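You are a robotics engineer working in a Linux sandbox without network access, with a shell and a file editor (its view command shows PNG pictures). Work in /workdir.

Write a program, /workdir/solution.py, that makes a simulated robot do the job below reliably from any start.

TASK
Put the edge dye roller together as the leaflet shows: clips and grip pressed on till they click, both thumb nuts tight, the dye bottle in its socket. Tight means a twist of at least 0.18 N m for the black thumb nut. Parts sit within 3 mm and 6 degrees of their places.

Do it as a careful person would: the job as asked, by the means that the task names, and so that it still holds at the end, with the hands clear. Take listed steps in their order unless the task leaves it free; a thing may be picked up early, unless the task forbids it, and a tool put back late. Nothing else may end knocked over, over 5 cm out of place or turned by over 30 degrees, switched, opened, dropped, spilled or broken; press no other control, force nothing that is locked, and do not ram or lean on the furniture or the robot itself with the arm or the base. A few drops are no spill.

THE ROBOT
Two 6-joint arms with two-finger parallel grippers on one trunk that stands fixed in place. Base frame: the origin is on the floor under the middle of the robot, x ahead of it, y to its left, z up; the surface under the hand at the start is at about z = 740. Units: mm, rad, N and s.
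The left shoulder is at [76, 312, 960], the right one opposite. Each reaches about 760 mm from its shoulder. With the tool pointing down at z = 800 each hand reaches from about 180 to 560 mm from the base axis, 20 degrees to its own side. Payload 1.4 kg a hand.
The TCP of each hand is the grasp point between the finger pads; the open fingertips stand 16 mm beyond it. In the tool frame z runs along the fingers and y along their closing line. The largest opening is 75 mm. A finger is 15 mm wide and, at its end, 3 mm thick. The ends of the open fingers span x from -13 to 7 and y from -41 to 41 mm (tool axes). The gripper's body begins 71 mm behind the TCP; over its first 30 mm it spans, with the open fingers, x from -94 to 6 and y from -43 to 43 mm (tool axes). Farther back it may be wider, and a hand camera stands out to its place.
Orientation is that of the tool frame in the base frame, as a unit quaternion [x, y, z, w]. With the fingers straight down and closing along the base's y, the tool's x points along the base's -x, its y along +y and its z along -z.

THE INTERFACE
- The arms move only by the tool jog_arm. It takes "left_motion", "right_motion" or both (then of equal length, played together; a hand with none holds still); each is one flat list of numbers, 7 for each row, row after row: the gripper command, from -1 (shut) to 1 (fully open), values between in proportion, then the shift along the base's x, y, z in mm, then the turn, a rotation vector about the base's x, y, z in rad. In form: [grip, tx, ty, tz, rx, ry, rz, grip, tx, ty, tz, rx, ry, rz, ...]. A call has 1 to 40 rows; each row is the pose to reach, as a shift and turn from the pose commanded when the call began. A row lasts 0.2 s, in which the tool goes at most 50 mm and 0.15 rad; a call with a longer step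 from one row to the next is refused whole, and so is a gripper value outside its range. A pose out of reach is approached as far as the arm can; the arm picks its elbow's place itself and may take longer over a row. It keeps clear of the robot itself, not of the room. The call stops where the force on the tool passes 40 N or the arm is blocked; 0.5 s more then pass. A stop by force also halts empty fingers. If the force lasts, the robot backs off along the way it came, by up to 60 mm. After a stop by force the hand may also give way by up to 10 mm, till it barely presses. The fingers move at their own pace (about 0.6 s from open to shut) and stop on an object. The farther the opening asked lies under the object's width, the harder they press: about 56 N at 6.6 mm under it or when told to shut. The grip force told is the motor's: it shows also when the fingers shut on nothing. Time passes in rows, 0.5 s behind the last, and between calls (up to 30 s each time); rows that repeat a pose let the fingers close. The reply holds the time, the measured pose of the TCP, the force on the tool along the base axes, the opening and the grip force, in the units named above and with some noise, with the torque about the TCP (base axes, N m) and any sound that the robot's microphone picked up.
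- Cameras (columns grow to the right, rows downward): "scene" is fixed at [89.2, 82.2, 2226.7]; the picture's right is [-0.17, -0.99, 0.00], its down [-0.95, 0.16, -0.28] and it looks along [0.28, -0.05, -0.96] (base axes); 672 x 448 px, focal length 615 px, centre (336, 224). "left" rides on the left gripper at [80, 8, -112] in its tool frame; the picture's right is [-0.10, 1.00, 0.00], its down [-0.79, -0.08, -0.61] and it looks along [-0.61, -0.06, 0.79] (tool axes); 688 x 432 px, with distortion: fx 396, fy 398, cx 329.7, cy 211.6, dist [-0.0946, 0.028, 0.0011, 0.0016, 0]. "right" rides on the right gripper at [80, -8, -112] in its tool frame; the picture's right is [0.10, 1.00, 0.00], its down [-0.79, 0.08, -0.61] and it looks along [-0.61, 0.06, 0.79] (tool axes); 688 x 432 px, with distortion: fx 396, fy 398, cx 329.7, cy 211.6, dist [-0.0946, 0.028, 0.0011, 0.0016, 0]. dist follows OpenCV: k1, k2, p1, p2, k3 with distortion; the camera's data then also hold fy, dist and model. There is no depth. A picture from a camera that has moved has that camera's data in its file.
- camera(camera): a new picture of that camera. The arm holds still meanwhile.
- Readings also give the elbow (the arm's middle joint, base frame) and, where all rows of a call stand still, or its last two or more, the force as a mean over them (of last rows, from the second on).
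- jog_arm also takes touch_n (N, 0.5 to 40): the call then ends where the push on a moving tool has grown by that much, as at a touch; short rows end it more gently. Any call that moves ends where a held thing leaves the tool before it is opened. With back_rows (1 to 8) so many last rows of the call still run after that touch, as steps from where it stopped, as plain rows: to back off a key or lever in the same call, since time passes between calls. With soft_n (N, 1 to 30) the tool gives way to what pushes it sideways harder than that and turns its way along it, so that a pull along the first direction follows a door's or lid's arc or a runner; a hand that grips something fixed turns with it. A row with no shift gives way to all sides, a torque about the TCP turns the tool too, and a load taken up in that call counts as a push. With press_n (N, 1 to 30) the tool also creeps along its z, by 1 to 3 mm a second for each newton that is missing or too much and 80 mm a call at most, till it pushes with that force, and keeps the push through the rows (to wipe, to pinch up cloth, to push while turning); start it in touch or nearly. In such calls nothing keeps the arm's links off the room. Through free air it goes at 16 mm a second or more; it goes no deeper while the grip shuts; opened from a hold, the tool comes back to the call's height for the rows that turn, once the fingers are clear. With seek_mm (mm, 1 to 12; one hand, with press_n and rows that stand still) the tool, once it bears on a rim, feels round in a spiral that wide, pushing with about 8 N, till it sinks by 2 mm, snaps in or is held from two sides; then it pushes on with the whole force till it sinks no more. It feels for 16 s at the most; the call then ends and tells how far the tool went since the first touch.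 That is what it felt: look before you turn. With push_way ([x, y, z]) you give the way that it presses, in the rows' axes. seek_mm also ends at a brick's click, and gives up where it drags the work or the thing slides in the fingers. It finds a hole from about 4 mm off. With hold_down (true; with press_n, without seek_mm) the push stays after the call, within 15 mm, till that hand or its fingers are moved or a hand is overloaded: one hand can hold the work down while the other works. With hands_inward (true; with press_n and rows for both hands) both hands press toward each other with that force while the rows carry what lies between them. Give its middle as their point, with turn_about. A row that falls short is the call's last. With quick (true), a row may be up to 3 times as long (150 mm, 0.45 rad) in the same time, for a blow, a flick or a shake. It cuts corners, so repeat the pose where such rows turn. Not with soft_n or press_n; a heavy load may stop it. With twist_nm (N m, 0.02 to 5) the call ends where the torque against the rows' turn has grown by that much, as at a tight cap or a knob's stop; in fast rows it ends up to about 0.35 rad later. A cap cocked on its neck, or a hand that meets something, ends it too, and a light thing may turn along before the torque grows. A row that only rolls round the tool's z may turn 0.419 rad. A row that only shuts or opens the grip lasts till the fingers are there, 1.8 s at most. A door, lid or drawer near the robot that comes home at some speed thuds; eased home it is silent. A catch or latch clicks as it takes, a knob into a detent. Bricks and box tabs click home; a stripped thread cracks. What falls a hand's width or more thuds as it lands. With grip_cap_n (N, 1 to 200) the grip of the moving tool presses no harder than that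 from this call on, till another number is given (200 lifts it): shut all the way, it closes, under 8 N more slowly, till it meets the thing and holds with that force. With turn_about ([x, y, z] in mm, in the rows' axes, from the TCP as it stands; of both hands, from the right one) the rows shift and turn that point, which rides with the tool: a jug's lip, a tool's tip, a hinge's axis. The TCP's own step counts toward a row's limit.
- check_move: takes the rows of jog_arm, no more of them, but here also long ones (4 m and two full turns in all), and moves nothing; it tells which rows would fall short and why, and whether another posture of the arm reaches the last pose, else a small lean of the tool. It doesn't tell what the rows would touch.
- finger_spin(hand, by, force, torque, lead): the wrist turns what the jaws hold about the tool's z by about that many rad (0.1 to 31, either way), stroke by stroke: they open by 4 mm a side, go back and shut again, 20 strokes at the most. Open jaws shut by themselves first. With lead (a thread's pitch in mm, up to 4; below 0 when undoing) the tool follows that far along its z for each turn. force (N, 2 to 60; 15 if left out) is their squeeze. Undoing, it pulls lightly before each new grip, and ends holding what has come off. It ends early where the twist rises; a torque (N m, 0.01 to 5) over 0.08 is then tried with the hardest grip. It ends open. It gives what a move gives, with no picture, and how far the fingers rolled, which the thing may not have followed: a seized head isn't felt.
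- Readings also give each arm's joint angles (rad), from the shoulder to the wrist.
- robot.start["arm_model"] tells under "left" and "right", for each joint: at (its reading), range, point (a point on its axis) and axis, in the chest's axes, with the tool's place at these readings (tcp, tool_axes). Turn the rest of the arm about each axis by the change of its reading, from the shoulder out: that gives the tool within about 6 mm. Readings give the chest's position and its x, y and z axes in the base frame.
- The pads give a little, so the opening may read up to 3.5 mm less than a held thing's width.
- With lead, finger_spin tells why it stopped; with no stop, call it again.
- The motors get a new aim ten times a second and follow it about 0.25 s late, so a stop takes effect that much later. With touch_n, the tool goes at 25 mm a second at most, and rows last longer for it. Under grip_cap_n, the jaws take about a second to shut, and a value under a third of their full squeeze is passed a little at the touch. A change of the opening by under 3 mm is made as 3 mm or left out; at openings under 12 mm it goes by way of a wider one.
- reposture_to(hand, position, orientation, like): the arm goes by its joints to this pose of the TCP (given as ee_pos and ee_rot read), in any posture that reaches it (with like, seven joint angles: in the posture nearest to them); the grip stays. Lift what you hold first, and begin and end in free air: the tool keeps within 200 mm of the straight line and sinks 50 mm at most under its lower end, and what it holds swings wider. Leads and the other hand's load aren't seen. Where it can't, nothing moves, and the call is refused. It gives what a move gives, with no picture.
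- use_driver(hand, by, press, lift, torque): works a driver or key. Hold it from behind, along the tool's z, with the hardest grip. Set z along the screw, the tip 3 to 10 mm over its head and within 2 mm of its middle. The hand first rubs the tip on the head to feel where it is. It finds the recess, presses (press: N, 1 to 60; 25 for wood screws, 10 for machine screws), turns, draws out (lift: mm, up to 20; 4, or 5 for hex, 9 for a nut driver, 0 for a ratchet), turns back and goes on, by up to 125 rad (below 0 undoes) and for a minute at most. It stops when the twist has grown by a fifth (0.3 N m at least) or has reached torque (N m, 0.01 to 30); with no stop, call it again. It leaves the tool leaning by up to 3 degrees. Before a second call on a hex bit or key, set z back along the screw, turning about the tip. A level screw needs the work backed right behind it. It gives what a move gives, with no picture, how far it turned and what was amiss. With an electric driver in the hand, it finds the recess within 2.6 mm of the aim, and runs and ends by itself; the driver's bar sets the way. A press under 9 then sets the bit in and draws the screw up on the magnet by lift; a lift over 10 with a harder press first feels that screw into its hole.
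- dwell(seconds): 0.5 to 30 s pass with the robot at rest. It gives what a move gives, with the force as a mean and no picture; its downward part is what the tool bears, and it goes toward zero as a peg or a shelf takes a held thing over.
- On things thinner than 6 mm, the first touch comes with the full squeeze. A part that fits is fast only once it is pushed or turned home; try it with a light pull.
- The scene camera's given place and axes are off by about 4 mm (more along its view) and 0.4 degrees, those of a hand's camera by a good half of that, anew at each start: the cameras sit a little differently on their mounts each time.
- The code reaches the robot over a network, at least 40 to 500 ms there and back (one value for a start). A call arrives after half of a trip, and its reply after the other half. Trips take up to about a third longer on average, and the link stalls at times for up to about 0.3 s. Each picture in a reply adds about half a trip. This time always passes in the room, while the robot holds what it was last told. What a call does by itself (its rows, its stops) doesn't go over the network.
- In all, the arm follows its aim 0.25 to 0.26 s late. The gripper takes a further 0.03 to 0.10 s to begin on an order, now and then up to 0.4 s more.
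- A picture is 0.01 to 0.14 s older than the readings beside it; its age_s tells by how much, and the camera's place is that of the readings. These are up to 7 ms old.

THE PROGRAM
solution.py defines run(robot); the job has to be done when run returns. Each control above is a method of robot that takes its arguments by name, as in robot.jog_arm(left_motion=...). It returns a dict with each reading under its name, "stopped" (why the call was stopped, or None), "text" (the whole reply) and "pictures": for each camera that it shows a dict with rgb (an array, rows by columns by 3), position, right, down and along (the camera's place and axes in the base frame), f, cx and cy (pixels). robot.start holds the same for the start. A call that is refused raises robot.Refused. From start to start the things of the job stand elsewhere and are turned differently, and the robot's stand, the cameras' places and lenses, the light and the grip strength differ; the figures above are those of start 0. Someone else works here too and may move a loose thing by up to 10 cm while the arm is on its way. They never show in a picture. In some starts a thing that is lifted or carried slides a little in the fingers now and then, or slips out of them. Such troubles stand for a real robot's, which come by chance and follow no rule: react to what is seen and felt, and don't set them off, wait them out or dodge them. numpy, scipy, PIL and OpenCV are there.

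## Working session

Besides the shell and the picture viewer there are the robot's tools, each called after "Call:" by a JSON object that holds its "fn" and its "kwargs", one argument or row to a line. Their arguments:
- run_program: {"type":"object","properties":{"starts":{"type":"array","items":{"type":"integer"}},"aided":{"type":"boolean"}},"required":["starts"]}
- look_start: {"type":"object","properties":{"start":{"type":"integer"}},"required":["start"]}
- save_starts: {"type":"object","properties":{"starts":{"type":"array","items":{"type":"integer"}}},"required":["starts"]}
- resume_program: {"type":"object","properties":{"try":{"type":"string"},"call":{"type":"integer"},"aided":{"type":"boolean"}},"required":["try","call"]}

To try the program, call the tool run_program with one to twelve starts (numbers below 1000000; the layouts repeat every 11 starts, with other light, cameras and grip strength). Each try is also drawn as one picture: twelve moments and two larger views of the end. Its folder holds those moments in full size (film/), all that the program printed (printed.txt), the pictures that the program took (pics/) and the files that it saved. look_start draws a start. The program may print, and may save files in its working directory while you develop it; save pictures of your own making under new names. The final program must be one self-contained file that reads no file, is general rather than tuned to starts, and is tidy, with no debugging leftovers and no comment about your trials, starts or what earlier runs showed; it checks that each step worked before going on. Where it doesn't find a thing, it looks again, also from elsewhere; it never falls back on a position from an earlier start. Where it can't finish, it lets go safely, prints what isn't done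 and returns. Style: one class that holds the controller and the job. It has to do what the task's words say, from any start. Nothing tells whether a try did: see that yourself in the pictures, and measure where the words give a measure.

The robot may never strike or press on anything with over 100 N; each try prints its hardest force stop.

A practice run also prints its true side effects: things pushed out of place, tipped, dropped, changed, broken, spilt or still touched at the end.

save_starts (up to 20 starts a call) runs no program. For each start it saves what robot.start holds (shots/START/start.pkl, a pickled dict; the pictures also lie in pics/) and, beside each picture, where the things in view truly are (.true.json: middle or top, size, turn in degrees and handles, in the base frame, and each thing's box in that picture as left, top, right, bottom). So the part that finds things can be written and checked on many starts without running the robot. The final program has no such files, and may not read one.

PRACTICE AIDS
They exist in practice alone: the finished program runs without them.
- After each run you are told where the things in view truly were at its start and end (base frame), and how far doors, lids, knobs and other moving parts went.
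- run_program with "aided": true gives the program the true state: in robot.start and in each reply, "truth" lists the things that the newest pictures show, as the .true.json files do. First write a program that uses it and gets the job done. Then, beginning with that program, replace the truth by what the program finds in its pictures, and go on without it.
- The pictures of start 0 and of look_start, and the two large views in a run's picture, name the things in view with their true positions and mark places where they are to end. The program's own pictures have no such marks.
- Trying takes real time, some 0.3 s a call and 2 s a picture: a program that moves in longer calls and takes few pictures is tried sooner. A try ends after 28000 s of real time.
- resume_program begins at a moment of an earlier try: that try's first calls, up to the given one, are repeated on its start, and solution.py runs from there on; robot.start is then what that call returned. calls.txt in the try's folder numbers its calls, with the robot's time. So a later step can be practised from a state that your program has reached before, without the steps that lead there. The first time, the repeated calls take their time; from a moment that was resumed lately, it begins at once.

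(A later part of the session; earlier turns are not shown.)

Call:
{"fn": "run_program", "kwargs": {
  "starts": [1,3,4,7,10]
}}

```text
start 1: the program ran to its end; ended at 134 s after 47 calls; force stops 0; side effects: none; picture: runs/012_start1/film.png
truly, at the start (base frame, mm): dye trough middle [259.0, 140.0, 754.0], turned -148.0 degrees; small dye bottle middle [390.0, -31.0, 756.0], turned -178.0 degrees; bearing cheek middle [548.0, 149.0, 772.0], turned -105.0 degrees; bearing cheek middle [533.0, 91.0, 772.0], turned -105.0 degrees; black wiper bar middle [625.0, 87.0, 761.0], turned -105.0 degrees; brass roller middle [427.0, -437.0, 781.0], turned 166.0 degrees; steel work plate middle [442.0, -582.0, 763.0], turned -104.0 degrees; blue guide fence middle [425.0, -654.0, 771.0], turned -104.0 degrees; red bearing clip middle [446.0, -318.0, 747.0], turned 143.0 degrees; red bearing clip middle [655.0, 43.0, 747.0], turned 115.0 degrees; black turning grip middle [524.0, -415.0, 765.0], turned -104.0 degrees; black thumb nut middle [344.0, -206.0, 752.0], turned -35.0 degrees; black thumb nut middle [667.0, -337.0, 752.0], turned -46.0 degrees; roller rest middle [454.0, -533.0, 762.0], turned -104.0 degrees
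truly, at the end (base frame, mm): dye trough middle [259.0, 140.0, 754.0], turned -148.0 degrees; small dye bottle middle [390.0, -31.0, 756.0], turned -178.0 degrees; bearing cheek middle [548.0, 149.0, 772.0], turned -105.0 degrees; bearing cheek middle [533.0, 91.0, 772.0], turned -105.0 degrees; black wiper bar middle [625.0, 87.0, 761.0], turned -105.0 degrees; brass roller middle [427.0, -437.0, 781.0], turned 166.0 degrees; steel work plate middle [442.0, -582.0, 763.0], turned -104.0 degrees; blue guide fence middle [425.0, -654.0, 771.0], turned -104.0 degrees; red bearing clip middle [446.0, -318.0, 747.0], turned 143.0 degrees; red bearing clip middle [655.0, 43.0, 747.0], turned 115.0 degrees; black turning grip middle [524.0, -415.0, 765.0], turned -104.0 degrees; black thumb nut middle [344.0, -206.0, 752.0], turned -35.0 degrees; black thumb nut middle [667.0, -337.0, 752.0], turned -46.0 degrees; roller parts board middle [571.0, 117.0, 750.0], turned -105.0 degrees
ile "/workdir/src/e_job.py", line 734, in work
    self.install(sort)
    ~~~~~~~~~~~~^^^^^^
  File "/workdir/src/e_job.py", line 697, in install
    self.pick(thing, move)
    ~~~~~~~~~^^^^^^^^^^^^^
  File "<string>", line 60, in pick
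  File "/workdir/src/e_job.py", line 570, in pick
    self.close_in(arm, thing, move.grasp)
    ~~~~~~~~~~~~~^^^^^^^^^^^^^^^^^^^^^^^^
  File "/workdir/src/e_job.py", line 525, in close_in
    self.travel(arm, self.over(thing, thing.pose @ grasp.pose))
    ~~~~~~~~~~~^^^^^^^^^^^^^^^^^^^^^^^^^^^^^^^^^^^^^^^^^^^^^^^^
  File "/workdir/src/e_job.py", line 224, in travel
    raise RuntimeError(f'the {arm.name} arm is blocked')
RuntimeError: the right arm is blocked

start 3: the program ran to its end; ended at 497 s after 233 calls; force stops 1, the hardest at 40 N; side effects: er cheek is still touched; picture: runs/012_start3/film.png
truly, at the start (base frame, mm): dye trough middle [500.0, 471.0, 754.0], turned -37.0 degrees; small dye bottle middle [734.0, 278.0, 789.0], turned -108.0 degrees; bearing cheek middle [529.0, 266.0, 772.0], turned -92.0 degrees; bearing cheek middle [527.0, 206.0, 772.0], turned -92.0 degrees; black wiper bar middle [617.0, 222.0, 761.0], turned -92.0 degrees; brass roller middle [417.0, -236.0, 781.0], turned 171.0 degrees; steel work plate middle [444.0, -379.0, 763.0], turned -99.0 degrees; blue guide fence middle [432.0, -452.0, 771.0], turned -99.0 degrees; red bearing clip middle [662.0, 180.0, 747.0], turned -27.0 degrees; red bearing clip middle [428.0, 284.0, 747.0], turned 176.0 degrees; black turning grip middle [512.0, -205.0, 765.0], turned -99.0 degrees; black thumb nut middle [585.0, -581.0, 752.0], turned -7.0 degrees; black thumb nut middle [703.0, -226.0, 752.0], turned -65.0 degrees; roller rest middle [452.0, -328.0, 762.0], turned -99.0 degrees
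truly, at the end (base frame, mm): dye trough middle [532.0, -51.0, 766.0], turned -90.0 degrees; small dye bottle middle [734.0, 278.0, 789.0], turned -108.0 degrees; bearing cheek middle [532.0, -22.0, 803.0], turned -91.0 degrees; bearing cheek middle [533.0, -12.0, 775.0], turned -90.0 degrees; black wiper bar middle [617.0, 222.0, 761.0], turned -92.0 degrees; brass roller middle [417.0, -236.0, 781.0], turned 171.0 degrees; steel work plate middle [444.0, -379.0, 763.0], turned -99.0 degrees; blue guide fence middle [432.0, -452.0, 771.0], turned -99.0 degrees; red bearing clip middle [662.0, 180.0, 747.0], turned -27.0 degrees; red bearing clip middle [428.0, 284.0, 747.0], turned 176.0 degrees; black turning grip middle [512.0, -205.0, 765.0], turned -99.0 degrees; black thumb nut middle [585.0, -581.0, 752.0], turned -7.0 degrees; black thumb nut middle [703.0, -226.0, 752.0], turned -65.0 degrees; roller parts board middle [558.0, 240.0, 750.0], turned -92.0 degrees; leaflet middle [858.0, -8.0, 873.0], turned -92.0 degrees; roller rest middle [452.0, -328.0, 762.0], turned -99.0 degrees
the cheek has slipped out
the cheek has slipped out
dir/src/e_job.py", line 145, in send
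    self.reply = self.robot.jog_arm(**{arm.name + '_motion': motion}, **options)
                 ~~~~~~~~~~~~~~~~~~^^^^^^^^^^^^^^^^^^^^^^^^^^^^^^^^^^^^^^^^^^^^^
  File "<string>", line 18, in f
           ~~~~~~~~~~~~^^
    nap()
    ~~~^^
       ~~~~~~~~~~~~~^^^^^^^^^^^^^^^^^^^^
  File "/workdir/dev/lib.py", line 5, in h
    def h(*a): raise SystemExit('WATCHDOG')
               ^^^^^^^^^^^^^^^^^^^^^^^^^^^^
SystemExit: WATCHDOG

start 4: the program ran to its end; ended at 524 s after 266 calls; force stops 0; side effects: er wiper is still touched; picture: runs/012_start4/film.png
truly, at the start (base frame, mm): dye trough middle [701.0, 373.0, 754.0], turned -147.0 degrees; small dye bottle middle [656.0, 231.0, 789.0], turned 147.0 degrees; bearing cheek middle [467.0, 266.0, 772.0], turned -94.0 degrees; bearing cheek middle [463.0, 206.0, 772.0], turned -94.0 degrees; black wiper bar middle [554.0, 220.0, 761.0], turned -94.0 degrees; brass roller middle [380.0, -271.0, 781.0], turned 173.0 degrees; steel work plate middle [413.0, -413.0, 763.0], turned -97.0 degrees; blue guide fence middle [404.0, -487.0, 771.0], turned -97.0 degrees; red bearing clip middle [576.0, 418.0, 747.0], turned -70.0 degrees; red bearing clip middle [406.0, 68.0, 747.0], turned 77.0 degrees; black turning grip middle [474.0, -237.0, 765.0], turned -97.0 degrees; black thumb nut middle [379.0, -62.0, 752.0], turned 152.0 degrees; black thumb nut middle [404.0, -159.0, 752.0], turned -92.0 degrees; roller rest middle [419.0, -362.0, 762.0], turned -97.0 degrees; roller parts board middle [495.0, 239.0, 750.0], turned -94.0 degrees
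truly, at the end (base frame, mm): small dye bottle middle [656.0, 231.0, 789.0], turned 147.0 degrees; bearing cheek middle [533.0, -86.0, 775.0], turned -90.0 degrees; bearing cheek middle [533.0, -13.0, 775.0], turned -90.0 degrees; black wiper bar middle [560.0, -51.0, 794.0], turned -90.0 degrees; brass roller middle [526.0, -59.0, 788.0], turned 180.0 degrees; steel work plate middle [412.0, -413.0, 763.0], turned -97.0 degrees; blue guide fence middle [404.0, -487.0, 771.0], turned -97.0 degrees; red bearing clip middle [576.0, 418.0, 747.0], turned -70.0 degrees; black turning grip middle [473.0, -237.0, 765.0], turned -110.0 degrees; black thumb nut middle [379.0, -62.0, 752.0], turned 152.0 degrees; black thumb nut middle [404.0, -159.0, 752.0], turned -92.0 degrees; roller parts board middle [495.0, 239.0, 750.0], turned -94.0 degrees; leaflet middle [885.0, -99.0, 873.0], turned -89.0 degrees; roller rest middle [418.0, -362.0, 762.0], turned -97.0 degrees
dir/src/e_job.py", line 145, in send
    self.reply = self.robot.jog_arm(**{arm.name + '_motion': motion}, **options)
                 ~~~~~~~~~~~~~~~~~~^^^^^^^^^^^^^^^^^^^^^^^^^^^^^^^^^^^^^^^^^^^^^
  File "<string>", line 18, in f
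           ~~~~~~~~~~~~^^
    nap()
    ~~~^^
       ~~~~~~~~~~~~~^^^^^^^^^^^^^^^^^^^^
  File "/workdir/dev/lib.py", line 5, in h
    def h(*a): raise SystemExit('WATCHDOG')
               ^^^^^^^^^^^^^^^^^^^^^^^^^^^^
SystemExit: WATCHDOG

start 7: the program ran to its end; ended at 492 s after 246 calls; force stops 0; side effects: er wiper is still touched; picture: runs/012_start7/film.png
truly, at the start (base frame, mm): dye trough middle [440.0, 486.0, 763.0], turned -166.0 degrees; small dye bottle middle [707.0, 416.0, 789.0], turned -98.0 degrees; bearing cheek middle [489.0, 373.0, 772.0], turned -92.0 degrees; bearing cheek middle [486.0, 313.0, 772.0], turned -92.0 degrees; black wiper bar middle [577.0, 329.0, 761.0], turned -92.0 degrees; brass roller middle [430.0, -175.0, 781.0], turned -176.0 degrees; steel work plate middle [489.0, -308.0, 763.0], turned -86.0 degrees; blue guide fence middle [494.0, -383.0, 771.0], turned -86.0 degrees; red bearing clip middle [503.0, 173.0, 747.0], turned -104.0 degrees; red bearing clip middle [630.0, 168.0, 747.0], turned 48.0 degrees; black turning grip middle [517.0, -124.0, 765.0], turned -86.0 degrees; black thumb nut middle [530.0, -494.0, 752.0], turned -33.0 degrees; black thumb nut middle [735.0, -214.0, 752.0], turned 127.0 degrees; roller rest middle [485.0, -258.0, 762.0], turned -86.0 degrees; roller parts board middle [518.0, 347.0, 750.0], turned -92.0 degrees
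truly, at the end (base frame, mm): dye trough middle [582.0, 49.0, 766.0], turned 90.0 degrees; small dye bottle middle [707.0, 416.0, 789.0], turned -98.0 degrees; bearing cheek middle [583.0, 14.0, 775.0], turned -90.0 degrees; bearing cheek middle [583.0, 87.0, 775.0], turned -90.0 degrees; black wiper bar middle [609.0, 49.0, 808.0], turned -90.0 degrees; brass roller middle [574.0, 42.0, 788.0], turned 0.0 degrees; steel work plate middle [488.0, -309.0, 763.0], turned -86.0 degrees; blue guide fence middle [494.0, -383.0, 771.0], turned -86.0 degrees; red bearing clip middle [630.0, 168.0, 747.0], turned 48.0 degrees; black turning grip middle [516.0, -124.0, 765.0], turned -104.0 degrees; black thumb nut middle [530.0, -494.0, 752.0], turned -33.0 degrees; black thumb nut middle [735.0, -214.0, 752.0], turned 127.0 degrees; leaflet middle [880.0, 101.0, 873.0], turned -78.0 degrees; roller parts board middle [518.0, 347.0, 750.0], turned -92.0 degrees; roller rest middle [485.0, -258.0, 762.0], turned -86.0 degrees
dir/src/e_job.py", line 145, in send
    self.reply = self.robot.jog_arm(**{arm.name + '_motion': motion}, **options)
                 ~~~~~~~~~~~~~~~~~~^^^^^^^^^^^^^^^^^^^^^^^^^^^^^^^^^^^^^^^^^^^^^
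  File "<string>", line 18, in f
           ~~~~~~~~~~~~^^
    nap()
    ~~~^^
       ~~~~~~~~~~~~~^^^^^^^^^^^^^^^^^^^^
  File "/workdir/dev/lib.py", line 5, in h
    def h(*a): raise SystemExit('WATCHDOG')
               ^^^^^^^^^^^^^^^^^^^^^^^^^^^^
SystemExit: WATCHDOG

start 10: the program ran to its end; ended at 403 s after 183 calls; force stops 0; side effects: er trough is still touched; picture: runs/012_start10/film.png
truly, at the start (base frame, mm): dye trough middle [670.0, 349.0, 754.0], turned -100.0 degrees; small dye bottle middle [319.0, 294.0, 789.0], turned -51.0 degrees; bearing cheek middle [463.0, 554.0, 772.0], turned -86.0 degrees; bearing cheek middle [466.0, 495.0, 772.0], turned -86.0 degrees; black wiper bar middle [555.0, 520.0, 761.0], turned -86.0 degrees; brass roller middle [530.0, -15.0, 781.0], turned 157.0 degrees; steel work plate middle [522.0, -161.0, 763.0], turned -113.0 degrees; blue guide fence middle [493.0, -229.0, 771.0], turned -113.0 degrees; red bearing clip middle [384.0, 602.0, 747.0], turned 66.0 degrees; red bearing clip middle [423.0, 368.0, 748.0], turned 51.0 degrees; black turning grip middle [630.0, -9.0, 765.0], turned -113.0 degrees; black thumb nut middle [661.0, -49.0, 761.0], turned 64.0 degrees; black thumb nut middle [591.0, 104.0, 752.0], turned 33.0 degrees; roller rest middle [542.0, -114.0, 762.0], turned -113.0 degrees; roller parts board middle [494.0, 531.0, 750.0], turned -86.0 degrees
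truly, at the end (base frame, mm): dye trough middle [477.0, 199.0, 781.0], turned -90.0 degrees; small dye bottle middle [319.0, 294.0, 789.0], turned -51.0 degrees; bearing cheek middle [463.0, 554.0, 772.0], turned -86.0 degrees; bearing cheek middle [466.0, 495.0, 772.0], turned -86.0 degrees; black wiper bar middle [555.0, 520.0, 761.0], turned -86.0 degrees; brass roller middle [530.0, -15.0, 781.0], turned 157.0 degrees; steel work plate middle [522.0, -161.0, 763.0], turned -113.0 degrees; blue guide fence middle [493.0, -229.0, 771.0], turned -113.0 degrees; red bearing clip middle [384.0, 602.0, 747.0], turned 66.0 degrees; red bearing clip middle [423.0, 368.0, 748.0], turned 51.0 degrees; black turning grip middle [630.0, -9.0, 765.0], turned -113.0 degrees; black thumb nut middle [661.0, -49.0, 761.0], turned 64.0 degrees; black thumb nut middle [591.0, 104.0, 752.0], turned 33.0 degrees; roller rest middle [542.0, -114.0, 762.0], turned -113.0 degrees; roller parts board middle [494.0, 531.0, 750.0], turned -86.0 degrees; leaflet middle [843.0, 68.0, 873.0], turned -97.0 degrees
Traceback (most recent call last):
  File "<string>", line 66, in go
  File "solution.py", line 3, in <lambda>
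    j=Dev(robot); j.go(lambda:j.work([s for s in STEPS if s is not NUT]),700)
                              ~~~~~~^^^^^^^^^^^^^^^^^^^^^^^^^^^^^^^^^^^^
  File "/workdir/src/e_job.py", line 734, in work
    self.install(sort)
    ~~~~~~~~~~~~^^^^^^
  File "/workdir/src/e_job.py", line 701, in install
    self.insert(thing, move)
    ~~~~~~~~~~~^^^^^^^^^^^^^
  File "/workdir/src/e_job.py", line 676, in insert
    raise RuntimeError(f'the {sort.name} does not go in')
RuntimeError: the trough does not go in
```

```bash
cd /workdir; grep -v '^       pic' runs/012_start4/log.txt | sed -n '/PICK/,$p' | cut -c1-230 | head -110
```

```text
[40 115s] PICK trough (703.6 376.0 739.6)(123.0 -0.2 -0.2) left seat None cost 19.8 w 2 z (0.51 0.33 -0.79) x (-0.66 -0.43 -0.61) -> z (-0.30 -0.53 -0.79) x (0.40 0.69 -0.61)
[50 135s] held open 2.0 vs plan (-2.6 -0.1 1.5)(-1.1 1.2 1.1)
[62 161s] recognise trough (289 29 753) 50 0.49 (290.8 28.6 736.9)(150.5 0.4 -0.1) 
       trough:0.49(1.3 -9.7 -2.7)0.6
[64 163s] recognise trough (290 29 753) 35 0.52 (289.7 28.9 738.7)(150.4 0.1 0.3) 
[67 176s] recognise trough (289 29 753) 130 0.62 (290.3 33.5 739.3)(149.8 -0.1 0.4) 
       trough:0.62(2.7 6.3 -0.5)0.3
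[69 180s] FOUND trough (289.9 33.4 739.8)(149.8 -0.1 0.2)
[69 180s] PICK trough (289.9 33.4 739.8)(149.8 -0.1 0.2) right seat 0 cost 1.9 w 52 z (-0.33 0.19 -0.92) x (0.80 -0.46 -0.38) -> z (0.38 0.00 -0.93) x (-0.93 0.00 -0.38)
[85 204s] held open 50.8 vs plan (-0.4 0.1 -0.4)(-0.1 -0.7 0.2)
[89 215s] lined up trough 0 (0.1 0.0 19.3)(0.1 0.0 0.0) 0 F (1.4 1.3 -0.7) lag (-0.1 0.5 1.1)
[90 219s] feel trough 0 (-0.8 0.5 9.0)(0.1 0.0 0.2) 9.0 F (-2.8 -2.1 -0.2) lag (-0.9 0.5 -0.0)
[91 221s] feel trough 0 (1.7 1.6 2.9)(0.1 -0.1 0.2) 2.5 F (-5.3 -3.9 -0.7) lag (1.6 1.6 0.5)
[92 224s] feel trough 0 (2.2 2.2 -1.5)(0.3 -0.4 0.1) -3.6 F (0.5 0.3 0.3) lag (2.0 2.0 2.1)
[93 224s] looked trough 0 (3.1 0.8 -0.7)(0.3 -0.1 0.1) True F (0.5 0.3 0.3) lag (1.7 1.6 2.5)
[99 231s] released trough 0 (2.0 0.7 -1.1)(0.2 -0.3 0.2) False
[99 231s] PICK trough (535.5 -48.7 750.8)(-179.8 -0.1 -0.3) right seat 0 cost 2.5 w 52 z (0.38 0.01 -0.92) x (-0.92 -0.00 -0.38) -> z (0.38 0.00 -0.93) x (-0.93 0.00 -0.38)
[112 248s] held open 50.8 vs plan (-0.5 0.2 0.1)(-0.2 -0.6 0.2)
[122 262s] lined up trough 0 (-0.8 0.0 17.4)(-0.2 0.1 0.1) 0 F (-2.3 -2.3 -0.4) lag (-0.3 -0.0 -0.0)
[123 266s] feel trough 0 (0.6 1.3 8.5)(-0.0 -0.0 -0.1) 9.0 F (1.7 0.7 0.8) lag (0.6 1.3 -0.4)
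[124 268s] feel trough 0 (0.5 0.3 3.5)(0.2 0.1 0.0) 2.0 F (-2.3 -1.0 0.6) lag (0.5 0.2 1.5)
[125 271s] feel trough 0 (-0.1 2.5 3.1)(0.5 -0.0 0.1) -3.0 F (-3.7 -3.3 0.8) lag (-0.2 2.1 6.1)
[126 273s] feel trough 0 (0.6 1.4 -1.1)(0.4 -0.2 -0.0) -3.4 F (-0.5 -1.0 1.1) lag (0.4 1.1 2.4)
[127 273s] looked trough 0 (1.0 1.2 -0.2)(0.5 0.6 0.2) True F (-0.5 -1.0 1.1) lag (0.4 0.9 2.6)
[133 281s] released trough 0 (0.6 1.1 -1.0)(0.4 0.9 0.4) True
[133 281s] PICK cheek (463.0 207.1 749.7)(-3.5 0.1 0.2) left seat 1 cost 1.9 w 10 z (0.50 -0.03 -0.87) x (-0.87 0.05 -0.50) -> z (0.50 0.00 -0.87) x (-0.87 0.00 -0.50)
[148 308s] held open 9.5 vs plan (-1.3 -0.0 -0.1)(-0.3 -0.0 0.1)
[162 333s] lined up cheek 1 (-0.3 -0.8 17.9)(-0.3 -0.1 -0.2) 0 F (-4.2 3.3 -0.8) lag (-0.4 -0.4 0.2)
[163 336s] feel cheek 1 (1.9 0.7 11.8)(0.1 -0.2 -0.1) 9.0 F (1.2 -1.1 -0.2) lag (1.7 0.6 2.8)
[164 338s] feel cheek 1 (0.4 0.0 6.0)(-0.1 -0.2 -0.1) 5.3 F (1.3 -1.1 -0.4) lag (0.2 0.1 0.7)
[165 341s] feel cheek 1 (1.4 0.5 0.9)(0.0 -0.1 -0.1) -0.5 F (2.5 -0.9 -1.1) lag (1.3 0.5 1.4)
[166 343s] feel cheek 1 (2.6 1.6 -0.2)(-0.2 -0.3 0.0) -5.6 F (2.3 -2.2 -0.2) lag (2.3 1.8 5.3)
[167 343s] looked cheek 1 (1.3 -0.0 -0.5)(-0.3 -0.6 0.1) True F (2.3 -2.2 -0.2) lag (0.8 1.3 5.3)
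[173 352s] released cheek 1 (1.1 -1.0 -1.3)(-1.1 -0.6 -0.1) True
[173 352s] PICK cheek (466.8 267.3 749.9)(-3.6 0.1 0.4) left seat 0 cost 2.6 w 10 z (0.70 -0.04 -0.71) x (-0.71 0.05 -0.71) -> z (0.70 0.00 -0.71) x (-0.71 0.00 -0.70)
[184 370s] held open 9.4 vs plan (1.6 0.0 0.4)(0.0 0.1 -0.2)
[190 383s] lined up cheek 0 (-1.0 0.1 16.8)(0.1 0.1 -0.1) 0 F (0.7 0.3 -0.9) lag (-0.7 0.3 0.1)
[191 386s] feel cheek 0 (1.4 -0.3 9.4)(-0.1 -0.1 0.1) 9.0 F (-0.8 -0.4 -1.4) lag (1.2 -0.3 0.4)
[192 389s] feel cheek 0 (1.9 0.6 4.8)(-0.2 -0.2 0.0) 2.9 F (-1.6 0.6 -0.6) lag (1.6 0.6 1.9)
[193 392s] feel cheek 0 (1.1 0.0 0.0)(-0.2 -0.2 -0.0) -1.7 F (1.1 -0.6 -0.5) lag (0.9 0.0 1.7)
[194 394s] feel cheek 0 (3.4 1.1 -0.6)(-0.4 -0.5 0.2) -6.5 F (-5.4 4.2 1.6) lag (3.0 1.4 5.8)
[195 394s] looked cheek 0 (0.9 -0.5 -0.0)(-0.6 -0.4 -0.1) True F (-5.4 4.2 1.6) lag (1.1 0.5 6.3)
[201 402s] released cheek 0 (0.3 -0.1 -0.5)(-0.3 -0.5 0.1) True
[201 402s] PICK roller (381.4 -262.4 781.1)(-6.8 0.0 0.1) right seat 0 cost 1.0 w 20 z (0.38 -0.04 -0.92) x (-0.92 0.11 -0.38) -> z (0.38 0.00 -0.93) x (-0.93 0.00 -0.38)
[213 428s] held open 19.7 vs plan (0.8 -0.1 1.0)(-0.0 0.2 -0.1)
[220 441s] lined up roller 0 (-0.8 0.1 20.0)(0.1 0.0 0.2) 0 F (8.0 3.9 -3.9) lag (-0.5 -0.9 -0.8)
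[221 444s] feel roller 0 (-0.1 -0.5 11.3)(0.1 0.0 -0.0) 11.5 F (-2.6 -0.7 -4.4) lag (-0.2 -0.4 -0.3)
[222 447s] feel roller 0 (-0.3 -0.1 5.0)(0.2 0.0 -0.0) 4.8 F (0.8 0.5 -4.2) lag (-0.3 -0.1 0.2)
[223 450s] feel roller 0 (0.6 -0.0 -0.0)(0.3 0.0 -0.0) -1.5 F (-1.8 -0.1 -4.0) lag (0.6 -0.0 1.6)
[224 452s] feel roller 0 (0.9 1.0 -0.3)(0.3 0.0 0.1) -6.5 F (-2.6 -2.0 -2.7) lag (0.7 0.9 6.4)
[225 452s] looked roller 0 (0.4 -0.2 -0.1)(0.2 0.0 0.2) True F (-2.6 -2.0 -2.7) lag (0.7 0.8 6.6)
[231 461s] released roller 0 (0.6 -0.1 0.0)(0.3 0.0 0.4) True
[231 461s] PICK wiper (554.8 221.5 749.7)(-3.1 -0.7 0.5) left seat 0 cost 8.3 w 27 z (0.72 -0.03 -0.70) x (-0.70 0.04 -0.72) -> z (0.70 0.00 -0.71) x (-0.71 0.00 -0.70)
[244 486s] held open 26.7 vs plan (-1.2 -0.1 1.5)(-0.1 2.4 -0.1)
[257 506s] lined up wiper 0 (-1.1 0.2 19.1)(-0.1 0.0 -0.1) 0 F (-0.9 0.1 -1.3) lag (-1.3 -0.0 -0.6)
[258 510s] feel wiper 0 (2.6 -1.5 13.7)(-0.5 -0.6 -0.2) 11.0 F (2.7 -1.3 0.1) lag (2.2 -1.4 2.5)
[259 512s] feel wiper 0 (2.1 -1.1 10.9)(-0.4 -0.6 -0.0) 7.2 F (-0.6 1.4 0.0) lag (1.8 -1.0 3.4)
[260 514s] feel wiper 0 (2.4 -0.0 9.1)(-0.4 -0.6 0.0) 4.4 F (0.0 -0.4 -0.1) lag (2.1 0.1 4.5)
[261 516s] feel wiper 0 (2.4 -0.4 7.8)(-0.4 -0.5 -0.1) 2.6 F (-0.6 -0.2 0.9) lag (2.1 -0.2 5.0)
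[262 518s] feel wiper 0 (1.9 -1.8 5.2)(-0.4 -0.7 -0.1) 1.3 F (2.6 -1.8 -0.8) lag (1.6 -1.6 3.7)
[263 520s] feel wiper 0 (2.2 -0.6 2.5)(-0.5 -0.8 0.2) -1.3 F (-0.6 2.0 0.2) lag (1.8 -0.4 3.6)
[264 522s] feel wiper 0 (2.3 -1.2 -0.1)(-0.5 -0.8 0.2) -4.0 F (-0.5 0.6 -0.3) lag (1.9 -1.0 3.7)
[265 522s] looked wiper 0 (1.6 -1.0 0.1)(-1.0 -1.0 0.1) True F (-0.5 0.6 -0.3) lag (0.6 -0.9 4.1)
[266 522s] Traceback (most recent call last):
  File "<string>", line 66, in go
  File "solution.py", line 3, in <lambda>
    j=Dev(robot); j.go(lambda:j.work([s for s in STEPS if s is not NUT]),700)
                              ~~~~~~^^^^^^^^^^^^^^^^^^^^^^^^^^^^^^^^^^^^
  File "/workdir/src/e_job.py", line 734, in work
    self.install(sort)
    ~~~~~~~~~~~~^^^^^^
  File "/workdir/src/e_job.py", line 702, in install
    self.let_go(move.arm)
    ~~~~~~~~~~~^^^^^^^^^^
  File "/workdir/src/e_job.py", line 581, in let_go
    self.send(arm, line_to(arm.aim, arm.read, 15))
    ~~~~~~~~~^^^^^^^^^^^^^^^^^^^^^^^^^^^^^^^^^^^^^
  File "/workdir/src/e_job.py", line 145, in send
    self.reply = self.robot.jog_arm(**{arm.name + '_motion': motion}, **options)
                 ~~~~~~~~~~~~~~~~~~^^^^^^^^^^^^^^^^^^^^^^^^^^^^^^^^^^^^^^^^^^^^^
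  File "<string>", line 18, in f
           ~~~~~~~~~~~~^^
    nap()
    ~~~^^
       ~~~~~~~~~~~~~^^^^^^^^^^^^^^^^^^^^
  File "/workdir/dev/lib.py", line 5, in h
    def h(*a): raise SystemExit('WATCHDOG')
               ^^^^^^^^^^^^^^^^^^^^^^^^^^^^
SystemExit: WATCHDOG

[266 522s] END cpu 37
[266 522s] left flaws (0.1 -0.4 0.8 -1.2 -0.1 -0.7)
[266 522s] right flaws (0.1 -0.1 0.4 0.2 -0.3 1.0)
```

```bash
cd /workdir; for s in 1 10; do echo "=== $s"; grep -v '^       pic' runs/012_start$s/log.txt | sed -n '/PICK/,/Traceback/p' | cut -c1-200 | head -42; done
```

```text
=== 1
[39 117s] PICK trough (258.6 140.0 739.5)(121.7 0.1 0.1) right seat 0 cost 1.5 w 52 z (-0.07 0.11 -0.99) x (0.52 -0.84 -0.13) -> z (0.13 0.00 -0.99) x (-0.99 -0.00 -0.13)
[42 126s]    !! right hand out of reach, approached as far as the arm can: row 4 (row 4: the arm would meet the robot's body; short by 3.0 mm and 0.0 rad)
[44 130s]    !! right hand out of reach, approached as far as the arm can: row 3 (row 3: the arm would meet the robot's body; short by 5.0 mm and 0.0 rad)
[46 132s]    !! right hand out of reach, approached as far as the arm can: row 3 (row 3: the arm would meet the robot's body; short by 5.0 mm and 0.0 rad)
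[47 134s] Traceback (most recent call last):
=== 10
[87 233s] PICK trough (670.4 352.6 739.6)(-9.4 -0.2 0.2) left seat 0 cost 2.5 w 52 z (0.60 -0.10 -0.79) x (-0.78 0.13 -0.61) -> z (0.61 0.00 -0.79) x (-0.79 -0.00 -0.61)
[97 251s] held open 50.5 vs plan (-0.6 -0.0 1.4)(-0.1 -0.2 0.2)
[114 278s] lined up trough 0 (-0.1 -0.2 18.6)(-0.1 -0.3 -0.1) 0 F (-0.7 0.5 -0.2) lag (-1.0 -0.5 0.4)
[115 281s] feel trough 0 (0.3 0.6 9.1)(-0.0 0.3 -0.0) 9.0 F (1.0 0.1 0.8) lag (0.5 0.7 0.1)
[116 284s] feel trough 0 (1.7 -0.6 5.7)(0.1 -0.1 0.1) 2.6 F (-0.3 0.3 -0.3) lag (1.7 -0.6 3.1)
[117 286s] feel trough 0 (3.0 -0.1 3.8)(0.1 -0.6 0.1) -0.8 F (-0.5 0.4 0.2) lag (2.7 -0.2 4.5)
[118 288s] feel trough 0 (2.8 -0.3 1.6)(-0.1 -0.6 0.0) -2.7 F (-0.8 0.0 -0.2) lag (2.5 -0.2 4.2)
[119 290s] feel trough 0 (3.6 -0.5 -0.3)(0.0 -0.7 -0.0) -4.9 F (-0.7 0.2 2.6) lag (3.3 -0.4 4.6)
[120 290s] looked trough 0 (3.3 -0.4 1.8)(0.3 -3.1 0.3) True F (-0.7 0.2 2.6) lag (2.0 -1.0 5.1)
[125 298s] lined up trough 0 (-0.9 -0.6 18.1)(-0.2 0.1 -0.1) 1 F (0.1 0.0 -0.4) lag (-1.0 -0.0 -0.1)
[126 302s] feel trough 0 (0.5 -1.1 10.9)(-0.1 -0.3 -0.0) 9.0 F (-2.0 1.3 0.8) lag (0.3 -1.1 1.8)
[127 304s] feel trough 0 (2.0 0.5 6.5)(-0.0 -0.4 0.0) 4.4 F (-1.2 -0.2 -2.3) lag (1.8 0.4 2.1)
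[128 306s] feel trough 0 (2.1 -0.6 2.5)(0.2 -0.6 0.1) -0.0 F (-0.6 0.1 0.4) lag (1.8 -0.8 2.5)
[129 308s] feel trough 0 (3.2 -0.9 0.1)(-0.0 -0.5 -0.1) -4.0 F (0.5 0.2 0.3) lag (2.9 -1.0 4.0)
[130 308s] looked trough 0 (3.7 -0.7 1.6)(0.2 -2.1 0.2) True F (0.5 0.2 0.3) lag (1.9 -0.8 4.4)
[136 319s] lined up trough 0 (-0.7 -0.7 18.4)(-0.3 0.2 0.0) 2 F (-0.3 -0.7 -0.7) lag (-1.0 -0.2 0.3)
[137 322s] feel trough 0 (-0.4 0.1 9.2)(-0.1 0.2 -0.1) 9.0 F (-0.4 -0.1 -0.1) lag (-0.3 0.0 0.2)
[138 324s] feel trough 0 (2.4 -1.5 6.2)(-0.1 -0.6 0.1) 2.7 F (-3.1 1.3 0.7) lag (2.1 -1.5 3.5)
[139 326s] feel trough 0 (2.6 -1.3 2.6)(-0.1 -0.7 -0.1) -0.3 F (0.6 0.1 0.3) lag (2.3 -1.2 2.9)
[140 328s] feel trough 0 (3.6 -0.8 0.3)(-0.0 -0.7 0.1) -3.9 F (-0.1 0.2 1.9) lag (3.3 -0.8 4.2)
[141 328s] looked trough 0 (3.4 -0.9 1.9)(0.2 -2.5 0.2) True F (-0.1 0.2 1.9) lag (2.0 -1.2 4.3)
[149 343s] lined up trough 0 (-0.6 -0.4 18.1)(-0.3 -0.1 -0.1) 3 F (-1.5 0.6 0.5) lag (-0.9 0.0 0.0)
[150 346s] feel trough 0 (1.0 -1.2 8.5)(0.2 -0.1 -0.1) 9.0 F (0.2 0.2 -1.0) lag (1.0 -1.5 -0.5)
[151 348s] feel trough 0 (2.3 -1.3 3.2)(0.2 -0.4 -0.1) 2.0 F (-2.1 1.0 -0.3) lag (2.1 -1.4 1.2)
[152 351s] feel trough 0 (2.1 -1.0 0.5)(0.0 -0.6 0.0) -3.3 F (-1.2 0.0 1.2) lag (1.8 -1.1 3.7)
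[153 351s] looked trough 0 (2.5 -0.7 2.3)(0.1 -2.4 0.2) True F (-1.2 0.0 1.2) lag (0.7 -1.5 3.9)
[165 369s] lined up trough 0 (-1.2 -0.9 18.3)(-0.1 -0.0 -0.1) 4 F (-1.7 0.1 -1.1) lag (-1.3 -0.4 0.5)
[166 372s] feel trough 0 (3.7 -0.3 12.7)(-0.2 -0.7 0.0) 9.0 F (-2.8 -0.6 1.7) lag (3.3 -0.2 3.6)
[167 375s] feel trough 0 (5.7 -3.1 13.4)(-0.4 -1.1 -0.0) 6.2 F (1.8 -0.4 1.9) lag (5.1 -2.8 7.1)
[168 376s] feel trough 0 (7.3 -2.4 13.5)(-0.3 -1.4 0.0) 6.9 F (-2.1 -0.1 1.7) lag (6.5 -2.2 6.5)
[169 378s] feel trough 0 (6.7 -1.9 13.5)(-0.5 -1.2 -0.1) 7.0 F (-0.3 1.1 0.6) lag (6.0 -1.5 6.4)
[170 378s] looked trough 0 (6.3 -2.5 13.9)(-0.8 -1.1 -0.0) False F (-0.3 1.1 0.6) lag (4.9 -1.9 6.5)
[177 389s] lined up trough 0 (-0.8 -0.2 17.6)(-0.4 -0.2 0.0) 5 F (0.1 0.4 -0.4) lag (-1.1 -0.2 -0.1)
[178 392s] feel trough 0 (1.9 0.3 9.7)(-0.1 -0.2 0.1) 9.0 F (-0.9 0.3 0.4) lag (1.8 0.4 0.7)
[179 394s] feel trough 0 (2.0 -0.8 6.2)(0.0 -0.5 0.0) 3.2 F (0.3 0.2 1.0) lag (1.7 -0.8 2.9)
[180 396s] feel trough 0 (3.1 -0.9 2.4)(-0.1 -0.8 0.1) -0.3 F (0.2 0.4 0.0) lag (2.6 -0.9 2.6)
[181 399s] feel trough 0 (3.7 -1.1 0.5)(-0.0 -0.9 0.0) -4.1 F (0.2 0.5 1.4) lag (3.2 -1.1 4.5)
[182 399s] looked trough 0 (3.8 -0.9 2.5)(0.3 -3.4 0.1) True F (0.2 0.5 1.4) lag (1.8 -1.2 4.6)
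[183 403s] Traceback (most recent call last):
```

```bash
cd /workdir; for s in 3 7; do echo "=== $s"; grep -v '^       pic' runs/012_start$s/log.txt | sed -n '/PICK/,/Traceback/p' | cut -c1-190 | head -70; done
```

```text
=== 3
[86 234s] PICK trough (501.7 473.2 739.6)(52.8 -0.3 -0.0) left seat 0 cost 2.5 w 52 z (0.37 0.49 -0.79) x (-0.48 -0.63 -0.61) -> z (0.60 0.00 -0.80) x (-0.80 0.00 -0.60)
[96 252s] held open 50.6 vs plan (-1.2 0.0 0.9)(-0.4 0.1 0.2)
[103 264s] lined up trough 0 (-1.0 -0.1 16.3)(0.5 0.2 -0.1) 0 F (-0.3 0.2 -1.0) lag (-0.8 0.1 -1.0)
[104 268s] feel trough 0 (0.3 1.4 9.3)(-0.1 -0.0 0.1) 9.0 F (2.8 -2.2 -1.0) lag (0.3 1.3 0.2)
[105 270s] feel trough 0 (2.0 -0.2 6.6)(-0.0 -0.3 -0.0) 2.8 F (-1.4 1.7 0.9) lag (1.8 -0.2 3.7)
[106 272s] feel trough 0 (2.1 -0.9 3.7)(-0.1 -0.3 0.1) 0.1 F (-0.4 -0.7 -0.7) lag (1.9 -0.9 3.4)
[107 274s] feel trough 0 (2.8 -0.0 1.6)(-0.2 -0.4 0.2) -2.8 F (0.6 0.1 -1.2) lag (2.6 0.0 4.3)
[108 276s] feel trough 0 (3.7 -0.8 1.3)(-0.3 -0.7 0.1) -4.9 F (-1.2 1.7 1.7) lag (3.3 -0.7 6.1)
[109 276s] looked trough 0 (3.0 -1.1 1.2)(-0.3 -1.0 -0.1) True F (-1.2 1.7 1.7) lag (2.4 -0.5 5.9)
[115 283s] released trough 0 (-0.3 -0.0 1.0)(1.8 1.4 -0.3) True
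[115 283s] PICK cheek (526.4 206.9 749.4)(-2.4 0.2 0.1) left seat 1 cost 2.3 w 10 z (0.50 -0.02 -0.87) x (-0.87 0.04 -0.50) -> z (0.49 0.00 -0.87) x (-0.87 0.00 -0.49)
[125 298s] held open 9.2 vs plan (0.0 0.1 0.2)(-0.2 -0.1 -0.2)
[133 311s] lined up cheek 1 (-0.7 -0.5 17.6)(-0.1 -0.1 -0.1) 0 F (0.2 -0.6 -0.4) lag (-0.5 0.1 -0.3)
[134 314s] feel cheek 1 (0.5 0.3 7.9)(-0.0 -0.2 -0.0) 9.0 F (0.6 -1.8 -1.4) lag (0.4 0.2 -1.2)
[135 317s] feel cheek 1 (0.4 -0.0 1.2)(-0.2 -0.2 0.1) 1.4 F (-1.7 1.4 -1.2) lag (0.2 0.0 -0.2)
[136 319s] feel cheek 1 (0.3 -1.6 -0.1)(-0.1 -0.3 -0.1) -5.3 F (-5.1 4.5 0.9) lag (-0.1 -1.5 5.1)
[137 319s] looked cheek 1 (-1.1 -0.3 0.6)(-0.2 -0.1 -0.1) True F (-5.1 4.5 0.9) lag (-0.5 -1.2 5.0)
[143 327s] released cheek 1 (-0.9 -2.6 0.6)(-3.2 -0.1 -0.1) False
[143 327s] PICK cheek (531.5 -16.1 752.6)(-0.1 0.3 -3.0) right seat 0 cost 2.4 w 10 z (0.49 -0.05 -0.87) x (-0.87 -0.03 -0.49) -> z (0.49 0.00 -0.87) x (-0.87 0.00 -0.49)
[153 351s]    !! stopped in row 12 (right hand): the held thing left the tool; the commanded pose is now the measured one
[154 351s] LOST cheek has slipped out
[156 354s] recognise cheek (533 -14 800) 50 0.23 (536.3 19.3 751.3)(180.0 -0.1 -0.1) 
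[158 357s] recognise cheek (533 -14 800) 130 0.59 (458.4 22.9 738.2)(-89.7 3.5 4.3) askew
       cheek:0.60(0.3 7.0 -4.5)6.1
[160 359s] recognise cheek (457 24 759) 35 0.37 (458.1 -19.4 739.9)(-90.6 0.1 0.0) 
[164 373s] recognise cheek (540 -6 763) 45 0.38 (491.0 45.7 764.7)(0.6 2.9 21.6) askew
[167 382s] recognise cheek (334 707 763) 45 0.64 (281.2 710.3 742.8)(75.2 0.0 0.6) 
       cheek:0.64(2.2 -2.1 2.8)0.5
[169 384s] recognise cheek (282 710 763) 35 0.58 (272.0 716.6 740.8)(-115.8 -0.2 -0.2) 
       cheek:0.55(3.2 1.5 2.0)4.0
[169 384s] FOUND cheek (272.8 718.7 740.2)(-116.0 -0.1 -0.0)
[169 384s] PICK cheek (528.6 267.1 749.6)(-2.4 0.1 0.3) left seat 1 cost 2.3 w 10 z (0.50 -0.02 -0.87) x (-0.87 0.04 -0.50) -> z (0.49 0.00 -0.87) x (-0.87 0.00 -0.49)
[179 402s]    !! stopped in row 13 (left hand): the held thing left the tool; the commanded pose is now the measured one
[180 402s] LOST cheek has slipped out
[182 404s] recognise cheek (546 267 787) 50 0.79 (530.2 266.7 748.3)(-2.6 -0.2 0.0) 
       cheek:0.79(-1.6 -10.2 -0.0)2.6
[184 407s] FOUND cheek (530.1 266.6 748.3)(-2.4 -0.2 0.0)
[184 407s] PICK cheek (530.1 266.6 748.3)(-2.4 -0.2 0.0) left seat 1 cost 2.3 w 10 z (0.50 -0.02 -0.86) x (-0.86 0.04 -0.50) -> z (0.49 0.00 -0.87) x (-0.87 0.00 -0.49)
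[194 421s] held open 9.2 vs plan (0.5 -0.2 -0.6)(-1.0 0.2 0.3)
[202 439s]    !! stops so far: 1, the hardest at 40 N / stopped in row 10 (left hand): the force on the tool passed its limit at 40 N (the readings are from after the stop); the commanded po
[204 442s]    !! stops so far: 1, the hardest at 40 N
[205 444s]    !! stops so far: 1, the hardest at 40 N
[206 447s]    !! stops so far: 1, the hardest at 40 N
[208 449s]    !! stops so far: 1, the hardest at 40 N
[209 452s]    !! stops so far: 1, the hardest at 40 N
[210 454s]    !! stops so far: 1, the hardest at 40 N
[211 454s] lined up cheek 1 (6.2 -8.8 26.2)(-1.5 -1.5 0.1) 0 F (0.8 -2.3 5.1) lag (0.5 -2.0 2.2)
[212 458s]    !! stops so far: 1, the hardest at 40 N
[212 458s] feel cheek 1 (6.9 -8.1 24.9)(-1.1 -1.8 0.0) 9.0 F (-1.7 -0.9 7.3) lag (5.5 -7.6 16.2)
[213 460s]    !! stops so far: 1, the hardest at 40 N
[213 460s] feel cheek 1 (7.2 -8.2 25.0)(-1.1 -1.8 0.0) 9.0 F (-1.2 -2.3 6.8) lag (5.7 -7.3 16.2)
[214 462s]    !! stops so far: 1, the hardest at 40 N
[214 462s] feel cheek 1 (7.5 -7.8 24.8)(-1.2 -1.6 -0.1) 9.0 F (-0.8 -1.7 7.5) lag (6.2 -6.9 16.1)
[215 462s] looked cheek 1 (6.3 -8.9 26.4)(-1.6 -0.6 -0.0) False F (-0.8 -1.7 7.5) lag (5.2 -6.7 15.9)
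[216 464s]    !! stops so far: 1, the hardest at 40 N
[217 466s]    !! stops so far: 1, the hardest at 40 N
[218 468s]    !! stops so far: 1, the hardest at 40 N
[219 471s]    !! stops so far: 1, the hardest at 40 N
[221 473s]    !! stops so far: 1, the hardest at 40 N
[222 475s]    !! stops so far: 1, the hardest at 40 N
[223 478s]    !! stops so far: 1, the hardest at 40 N
[225 480s]    !! stops so far: 1, the hardest at 40 N
[226 482s]    !! stops so far: 1, the hardest at 40 N
[227 485s]    !! stops so far: 2, the hardest at 40 N / stopped in row 8 (left hand): the arm was blocked; the commanded pose is now the measured one
[229 487s]    !! stops so far: 2, the hardest at 40 N
[230 490s]    !! stops so far: 2, the hardest at 40 N
[231 492s]    !! stops so far: 2, the hardest at 40 N
[232 492s] lined up cheek 1 (3.9 -8.9 26.5)(-1.0 -0.9 -0.1) 1 F (2.4 -2.4 3.9) lag (0.3 -1.9 2.3)
[233 492s] Traceback (most recent call last):
=== 7
[37 104s] PICK trough (440.7 487.2 746.2)(104.1 0.1 -0.2) left seat 0 cost 2.5 w 52 z (-0.12 0.48 -0.87) x (0.21 -0.84 -0.50) -> z (0.50 0.00 -0.87) x (-0.87 -0.01 -0.50)
[47 125s] held open 50.9 vs plan (-1.7 0.2 0.6)(0.4 -0.4 -0.0)
[53 139s] lined up trough 0 (-0.7 -0.1 16.3)(0.2 0.2 -0.1) 0 F (1.8 -1.5 -1.0) lag (-0.4 0.6 -1.1)
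[54 143s] feel trough 0 (-0.7 0.3 9.2)(-0.1 0.1 -0.0) 9.0 F (1.3 -0.5 -0.5) lag (-0.7 0.2 0.1)
[55 146s] feel trough 0 (0.1 -0.5 2.1)(0.0 -0.0 0.0) 2.7 F (-0.6 -0.1 -0.4) lag (0.0 -0.7 -0.6)
[56 148s] feel trough 0 (2.3 -1.7 -0.1)(-0.3 -0.6 0.0) -4.4 F (-0.1 -1.1 1.5) lag (1.9 -1.6 4.3)
[57 148s] looked trough 0 (2.3 -0.8 0.1)(0.1 0.0 0.5) True F (-0.1 -1.1 1.5) lag (1.3 -1.3 4.0)
[63 157s] released trough 0 (2.4 -0.9 -0.3)(-0.1 0.7 -0.1) False
[63 157s] PICK trough (587.6 50.2 752.1)(-179.5 -0.9 0.2) left seat 0 cost 2.9 w 52 z (0.49 0.00 -0.87) x (-0.87 -0.01 -0.49) -> z (0.50 0.00 -0.87) x (-0.87 -0.01 -0.50)
[77 177s] held open 50.5 vs plan (0.3 0.2 -0.4)(0.3 -0.5 0.1)
[85 188s] lined up trough 0 (-0.5 0.6 18.7)(0.2 0.1 0.2) 0 F (-1.2 0.8 -0.3) lag (-0.6 0.4 0.2)
[86 192s] feel trough 0 (-0.3 0.1 7.0)(0.0 -0.1 0.0) 9.0 F (1.8 -1.2 -0.8) lag (-0.5 -0.0 -2.1)
[87 195s] feel trough 0 (1.3 0.7 0.8)(0.0 -0.1 0.1) 0.5 F (2.1 -1.3 -1.4) lag (1.2 0.7 0.3)
[88 198s] feel trough 0 (2.4 0.0 -0.3)(-0.1 -0.5 -0.1) -5.7 F (-6.1 3.0 1.7) lag (2.1 0.1 5.4)
[89 198s] looked trough 0 (3.7 -0.3 -0.1)(-0.1 0.4 0.0) True F (-6.1 3.0 1.7) lag (1.8 -0.4 5.3)
[95 206s] released trough 0 (3.4 -0.6 -0.5)(-0.1 0.7 -0.2) False
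[95 206s] PICK trough (588.4 50.5 751.9)(-179.6 -1.1 0.1) left seat 0 cost 2.9 w 52 z (0.59 0.00 -0.80) x (-0.80 -0.01 -0.59) -> z (0.60 0.01 -0.80) x (-0.80 -0.01 -0.60)
[105 220s] held open 50.5 vs plan (0.7 -0.0 0.5)(-0.3 -0.4 0.4)
[111 229s] lined up trough 0 (-0.1 0.0 17.6)(-0.2 0.1 0.1) 0 F (-3.5 1.6 -0.3) lag (-0.5 0.4 -0.6)
[112 232s] feel trough 0 (0.8 -0.5 9.8)(-0.2 -0.2 0.1) 9.0 F (0.1 -0.6 -0.3) lag (0.7 -0.4 0.8)
[113 235s] feel trough 0 (0.6 -1.2 6.8)(-0.1 -0.3 -0.1) 3.3 F (0.7 0.3 -0.1) lag (0.3 -1.2 3.5)
[114 237s] feel trough 0 (2.1 -1.4 4.7)(-0.4 -0.6 0.1) 0.3 F (1.1 -0.8 0.1) lag (1.7 -1.2 4.4)
[115 239s] feel trough 0 (2.2 -0.7 1.2)(-0.2 -0.5 0.2) -1.8 F (0.2 0.3 -0.6) lag (1.8 -0.6 3.1)
[116 241s] feel trough 0 (3.3 -0.9 0.9)(-0.2 -0.6 0.2) -5.3 F (3.2 -1.5 0.4) lag (2.9 -0.8 6.2)
[117 241s] looked trough 0 (1.7 -0.1 0.7)(0.6 0.1 -0.0) True F (3.2 -1.5 0.4) lag (2.0 -1.2 5.3)
[123 249s] released trough 0 (1.7 -0.3 -0.2)(0.2 0.6 0.2) True
[123 249s] PICK cheek (485.9 313.6 749.1)(-1.8 0.3 -0.0) left seat 1 cost 2.0 w 10 z (0.49 -0.02 -0.87) x (-0.87 0.03 -0.49) -> z (0.49 0.01 -0.87) x (-0.87 -0.01 -0.49)
[133 267s] held open 9.3 vs plan (0.7 0.3 0.3)(0.6 0.3 -0.2)
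[137 275s] lined up cheek 1 (-0.8 0.0 19.0)(-0.1 0.1 0.1) 0 F (-2.5 1.1 -1.4) lag (-0.4 -0.2 0.8)
[138 279s] feel cheek 1 (-0.0 0.1 11.5)(-0.0 0.0 -0.1) 9.0 F (6.1 -2.6 -0.6) lag (-0.0 0.2 2.5)
[139 281s] feel cheek 1 (-0.3 0.6 4.8)(0.2 0.0 0.1) 5.0 F (-0.1 -1.1 -0.1) lag (-0.3 0.5 -0.2)
[140 284s] feel cheek 1 (-0.2 0.2 0.8)(0.2 -0.2 -0.2) -1.7 F (2.4 -2.1 -0.4) lag (-0.4 0.1 2.5)
[141 286s] feel cheek 1 (-0.1 0.6 0.7)(-0.0 -0.1 0.1) -5.7 F (-3.6 1.5 0.9) lag (-0.2 0.8 6.4)
[142 286s] looked cheek 1 (-1.8 0.4 1.0)(0.1 0.3 0.1) True F (-3.6 1.5 0.9) lag (-0.5 1.1 5.7)
[148 295s] released cheek 1 (-1.5 -1.1 1.1)(-1.7 0.1 0.2) True
[148 295s] PICK cheek (488.4 373.8 749.2)(-2.0 0.1 0.1) left seat 0 cost 2.2 w 10 z (0.61 -0.02 -0.79) x (-0.79 0.03 -0.61) -> z (0.60 0.01 -0.80) x (-0.80 -0.01 -0.60)
[158 313s] held open 9.3 vs plan (-0.5 0.0 0.0)(-0.4 0.1 0.2)
[167 330s] lined up cheek 0 (-0.7 -0.6 16.7)(-0.1 -0.0 0.1) 0 F (-1.4 0.5 -1.1) lag (-0.5 0.1 -0.7)
[168 334s] feel cheek 0 (0.1 0.5 12.8)(-0.1 -0.4 0.1) 9.0 F (-0.6 -0.4 -0.6) lag (-0.4 0.6 3.8)
[169 336s] feel cheek 0 (-0.4 0.7 8.9)(0.1 -0.0 -0.0) 6.3 F (-3.6 2.8 -0.1) lag (-0.6 0.6 2.5)
[170 338s] feel cheek 0 (-0.5 -0.2 3.5)(0.0 -0.0 -0.2) 2.4 F (-2.4 1.1 -0.7) lag (-0.7 -0.3 1.1)
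[171 341s] feel cheek 0 (-0.2 0.1 0.8)(-0.0 -0.0 0.1) -3.0 F (-1.0 -0.4 -0.2) lag (-0.3 0.1 3.9)
[172 341s] looked cheek 0 (-0.7 -0.3 0.1)(-0.2 0.1 0.1) True F (-1.0 -0.4 -0.2) lag (-0.7 0.5 3.3)
[178 350s] released cheek 0 (0.4 -0.4 -0.6)(-0.1 -0.2 0.1) True
[178 350s] PICK roller (428.8 -166.7 781.1)(3.4 -0.0 0.0) right seat 0 cost 1.8 w 20 z (0.50 0.03 -0.87) x (-0.86 -0.05 -0.50) -> z (0.70 0.01 -0.71) x (-0.71 -0.01 -0.70)
[189 376s] held open 19.8 vs plan (0.0 -0.0 0.7)(-0.2 -0.1 -0.2)
[203 400s] lined up roller 0 (-0.2 0.1 20.6)(-0.3 0.0 0.2) 0 F (-4.2 -3.2 -4.6) lag (-0.3 0.0 0.1)
[204 404s] feel roller 0 (1.6 1.0 12.7)(0.2 -0.0 0.1) 11.5 F (1.4 1.2 -4.9) lag (1.5 1.1 1.4)
[205 406s] feel roller 0 (0.1 0.4 7.2)(0.1 -0.0 0.1) 6.2 F (-0.4 1.0 -4.4) lag (0.0 0.4 1.0)
[206 409s] feel roller 0 (0.3 1.0 0.8)(0.1 0.0 0.0) 0.7 F (1.8 1.2 -3.4) lag (0.3 1.0 0.1)
[207 412s] feel roller 0 (1.0 0.1 -0.1)(0.2 -0.0 -0.1) -5.7 F (-8.4 -7.5 -2.6) lag (0.6 0.1 5.8)
[208 412s] looked roller 0 (0.4 0.6 -0.3)(0.2 -0.0 -0.1) True F (-8.4 -7.5 -2.6) lag (0.0 0.2 6.2)
[214 422s] released roller 0 (-0.5 0.8 0.1)(0.0 0.0 0.0) True
[214 422s] PICK wiper (578.4 329.7 749.3)(-1.8 -1.2 0.4) left seat 0 cost 8.0 w 27 z (0.62 -0.02 -0.78) x (-0.78 0.03 -0.62) -> z (0.61 -0.00 -0.80) x (-0.80 -0.00 -0.61)
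[227 449s] held open 26.8 vs plan (-0.7 -0.1 0.8)(0.1 -0.7 0.2)
[232 460s] lined up wiper 0 (-0.5 0.6 18.6)(-0.1 0.4 -0.2) 0 F (0.1 0.5 -0.5) lag (-0.4 0.3 -0.7)
[233 463s] feel wiper 0 (2.5 -1.2 14.1)(-0.1 -0.6 -0.0) 11.0 F (3.4 -1.6 0.3) lag (2.1 -1.2 3.0)
[234 465s] feel wiper 0 (2.0 -1.1 10.8)(-0.0 -0.2 -0.1) 7.6 F (-1.8 1.5 -0.1) lag (1.8 -1.2 3.1)
[235 468s] feel wiper 0 (2.2 -0.5 5.8)(-0.1 -0.4 0.1) 4.3 F (-2.1 1.1 -0.6) lag (1.9 -0.5 1.4)
[236 470s] feel wiper 0 (2.1 -0.9 3.9)(-0.0 -0.4 -0.1) -0.7 F (3.0 -1.3 1.3) lag (1.8 -0.9 4.5)
[237 472s] feel wiper 0 (2.2 -0.7 3.3)(-0.1 -0.5 -0.1) -2.6 F (0.7 -0.7 0.7) lag (1.8 -0.6 5.8)
[238 474s] feel wiper 0 (2.2 -0.1 2.6)(0.1 -0.4 -0.1) -3.2 F (-6.1 3.3 1.6) lag (1.9 -0.2 5.7)
[239 476s] feel wiper 0 (2.2 -0.7 2.4)(0.0 -0.5 -0.2) -3.9 F (-1.1 0.2 0.7) lag (1.8 -0.6 6.2)
[240 476s] looked wiper 0 (1.5 -0.8 2.4)(0.1 0.8 0.0) False F (-1.1 0.2 0.7) lag (1.7 -0.5 5.7)
[245 488s] lined up wiper 0 (0.1 0.7 24.4)(-0.1 -0.9 -0.1) 1 F (-7.0 4.1 -0.6) lag (-0.7 -0.0 1.2)
[246 488s] Traceback (most recent call last):
```

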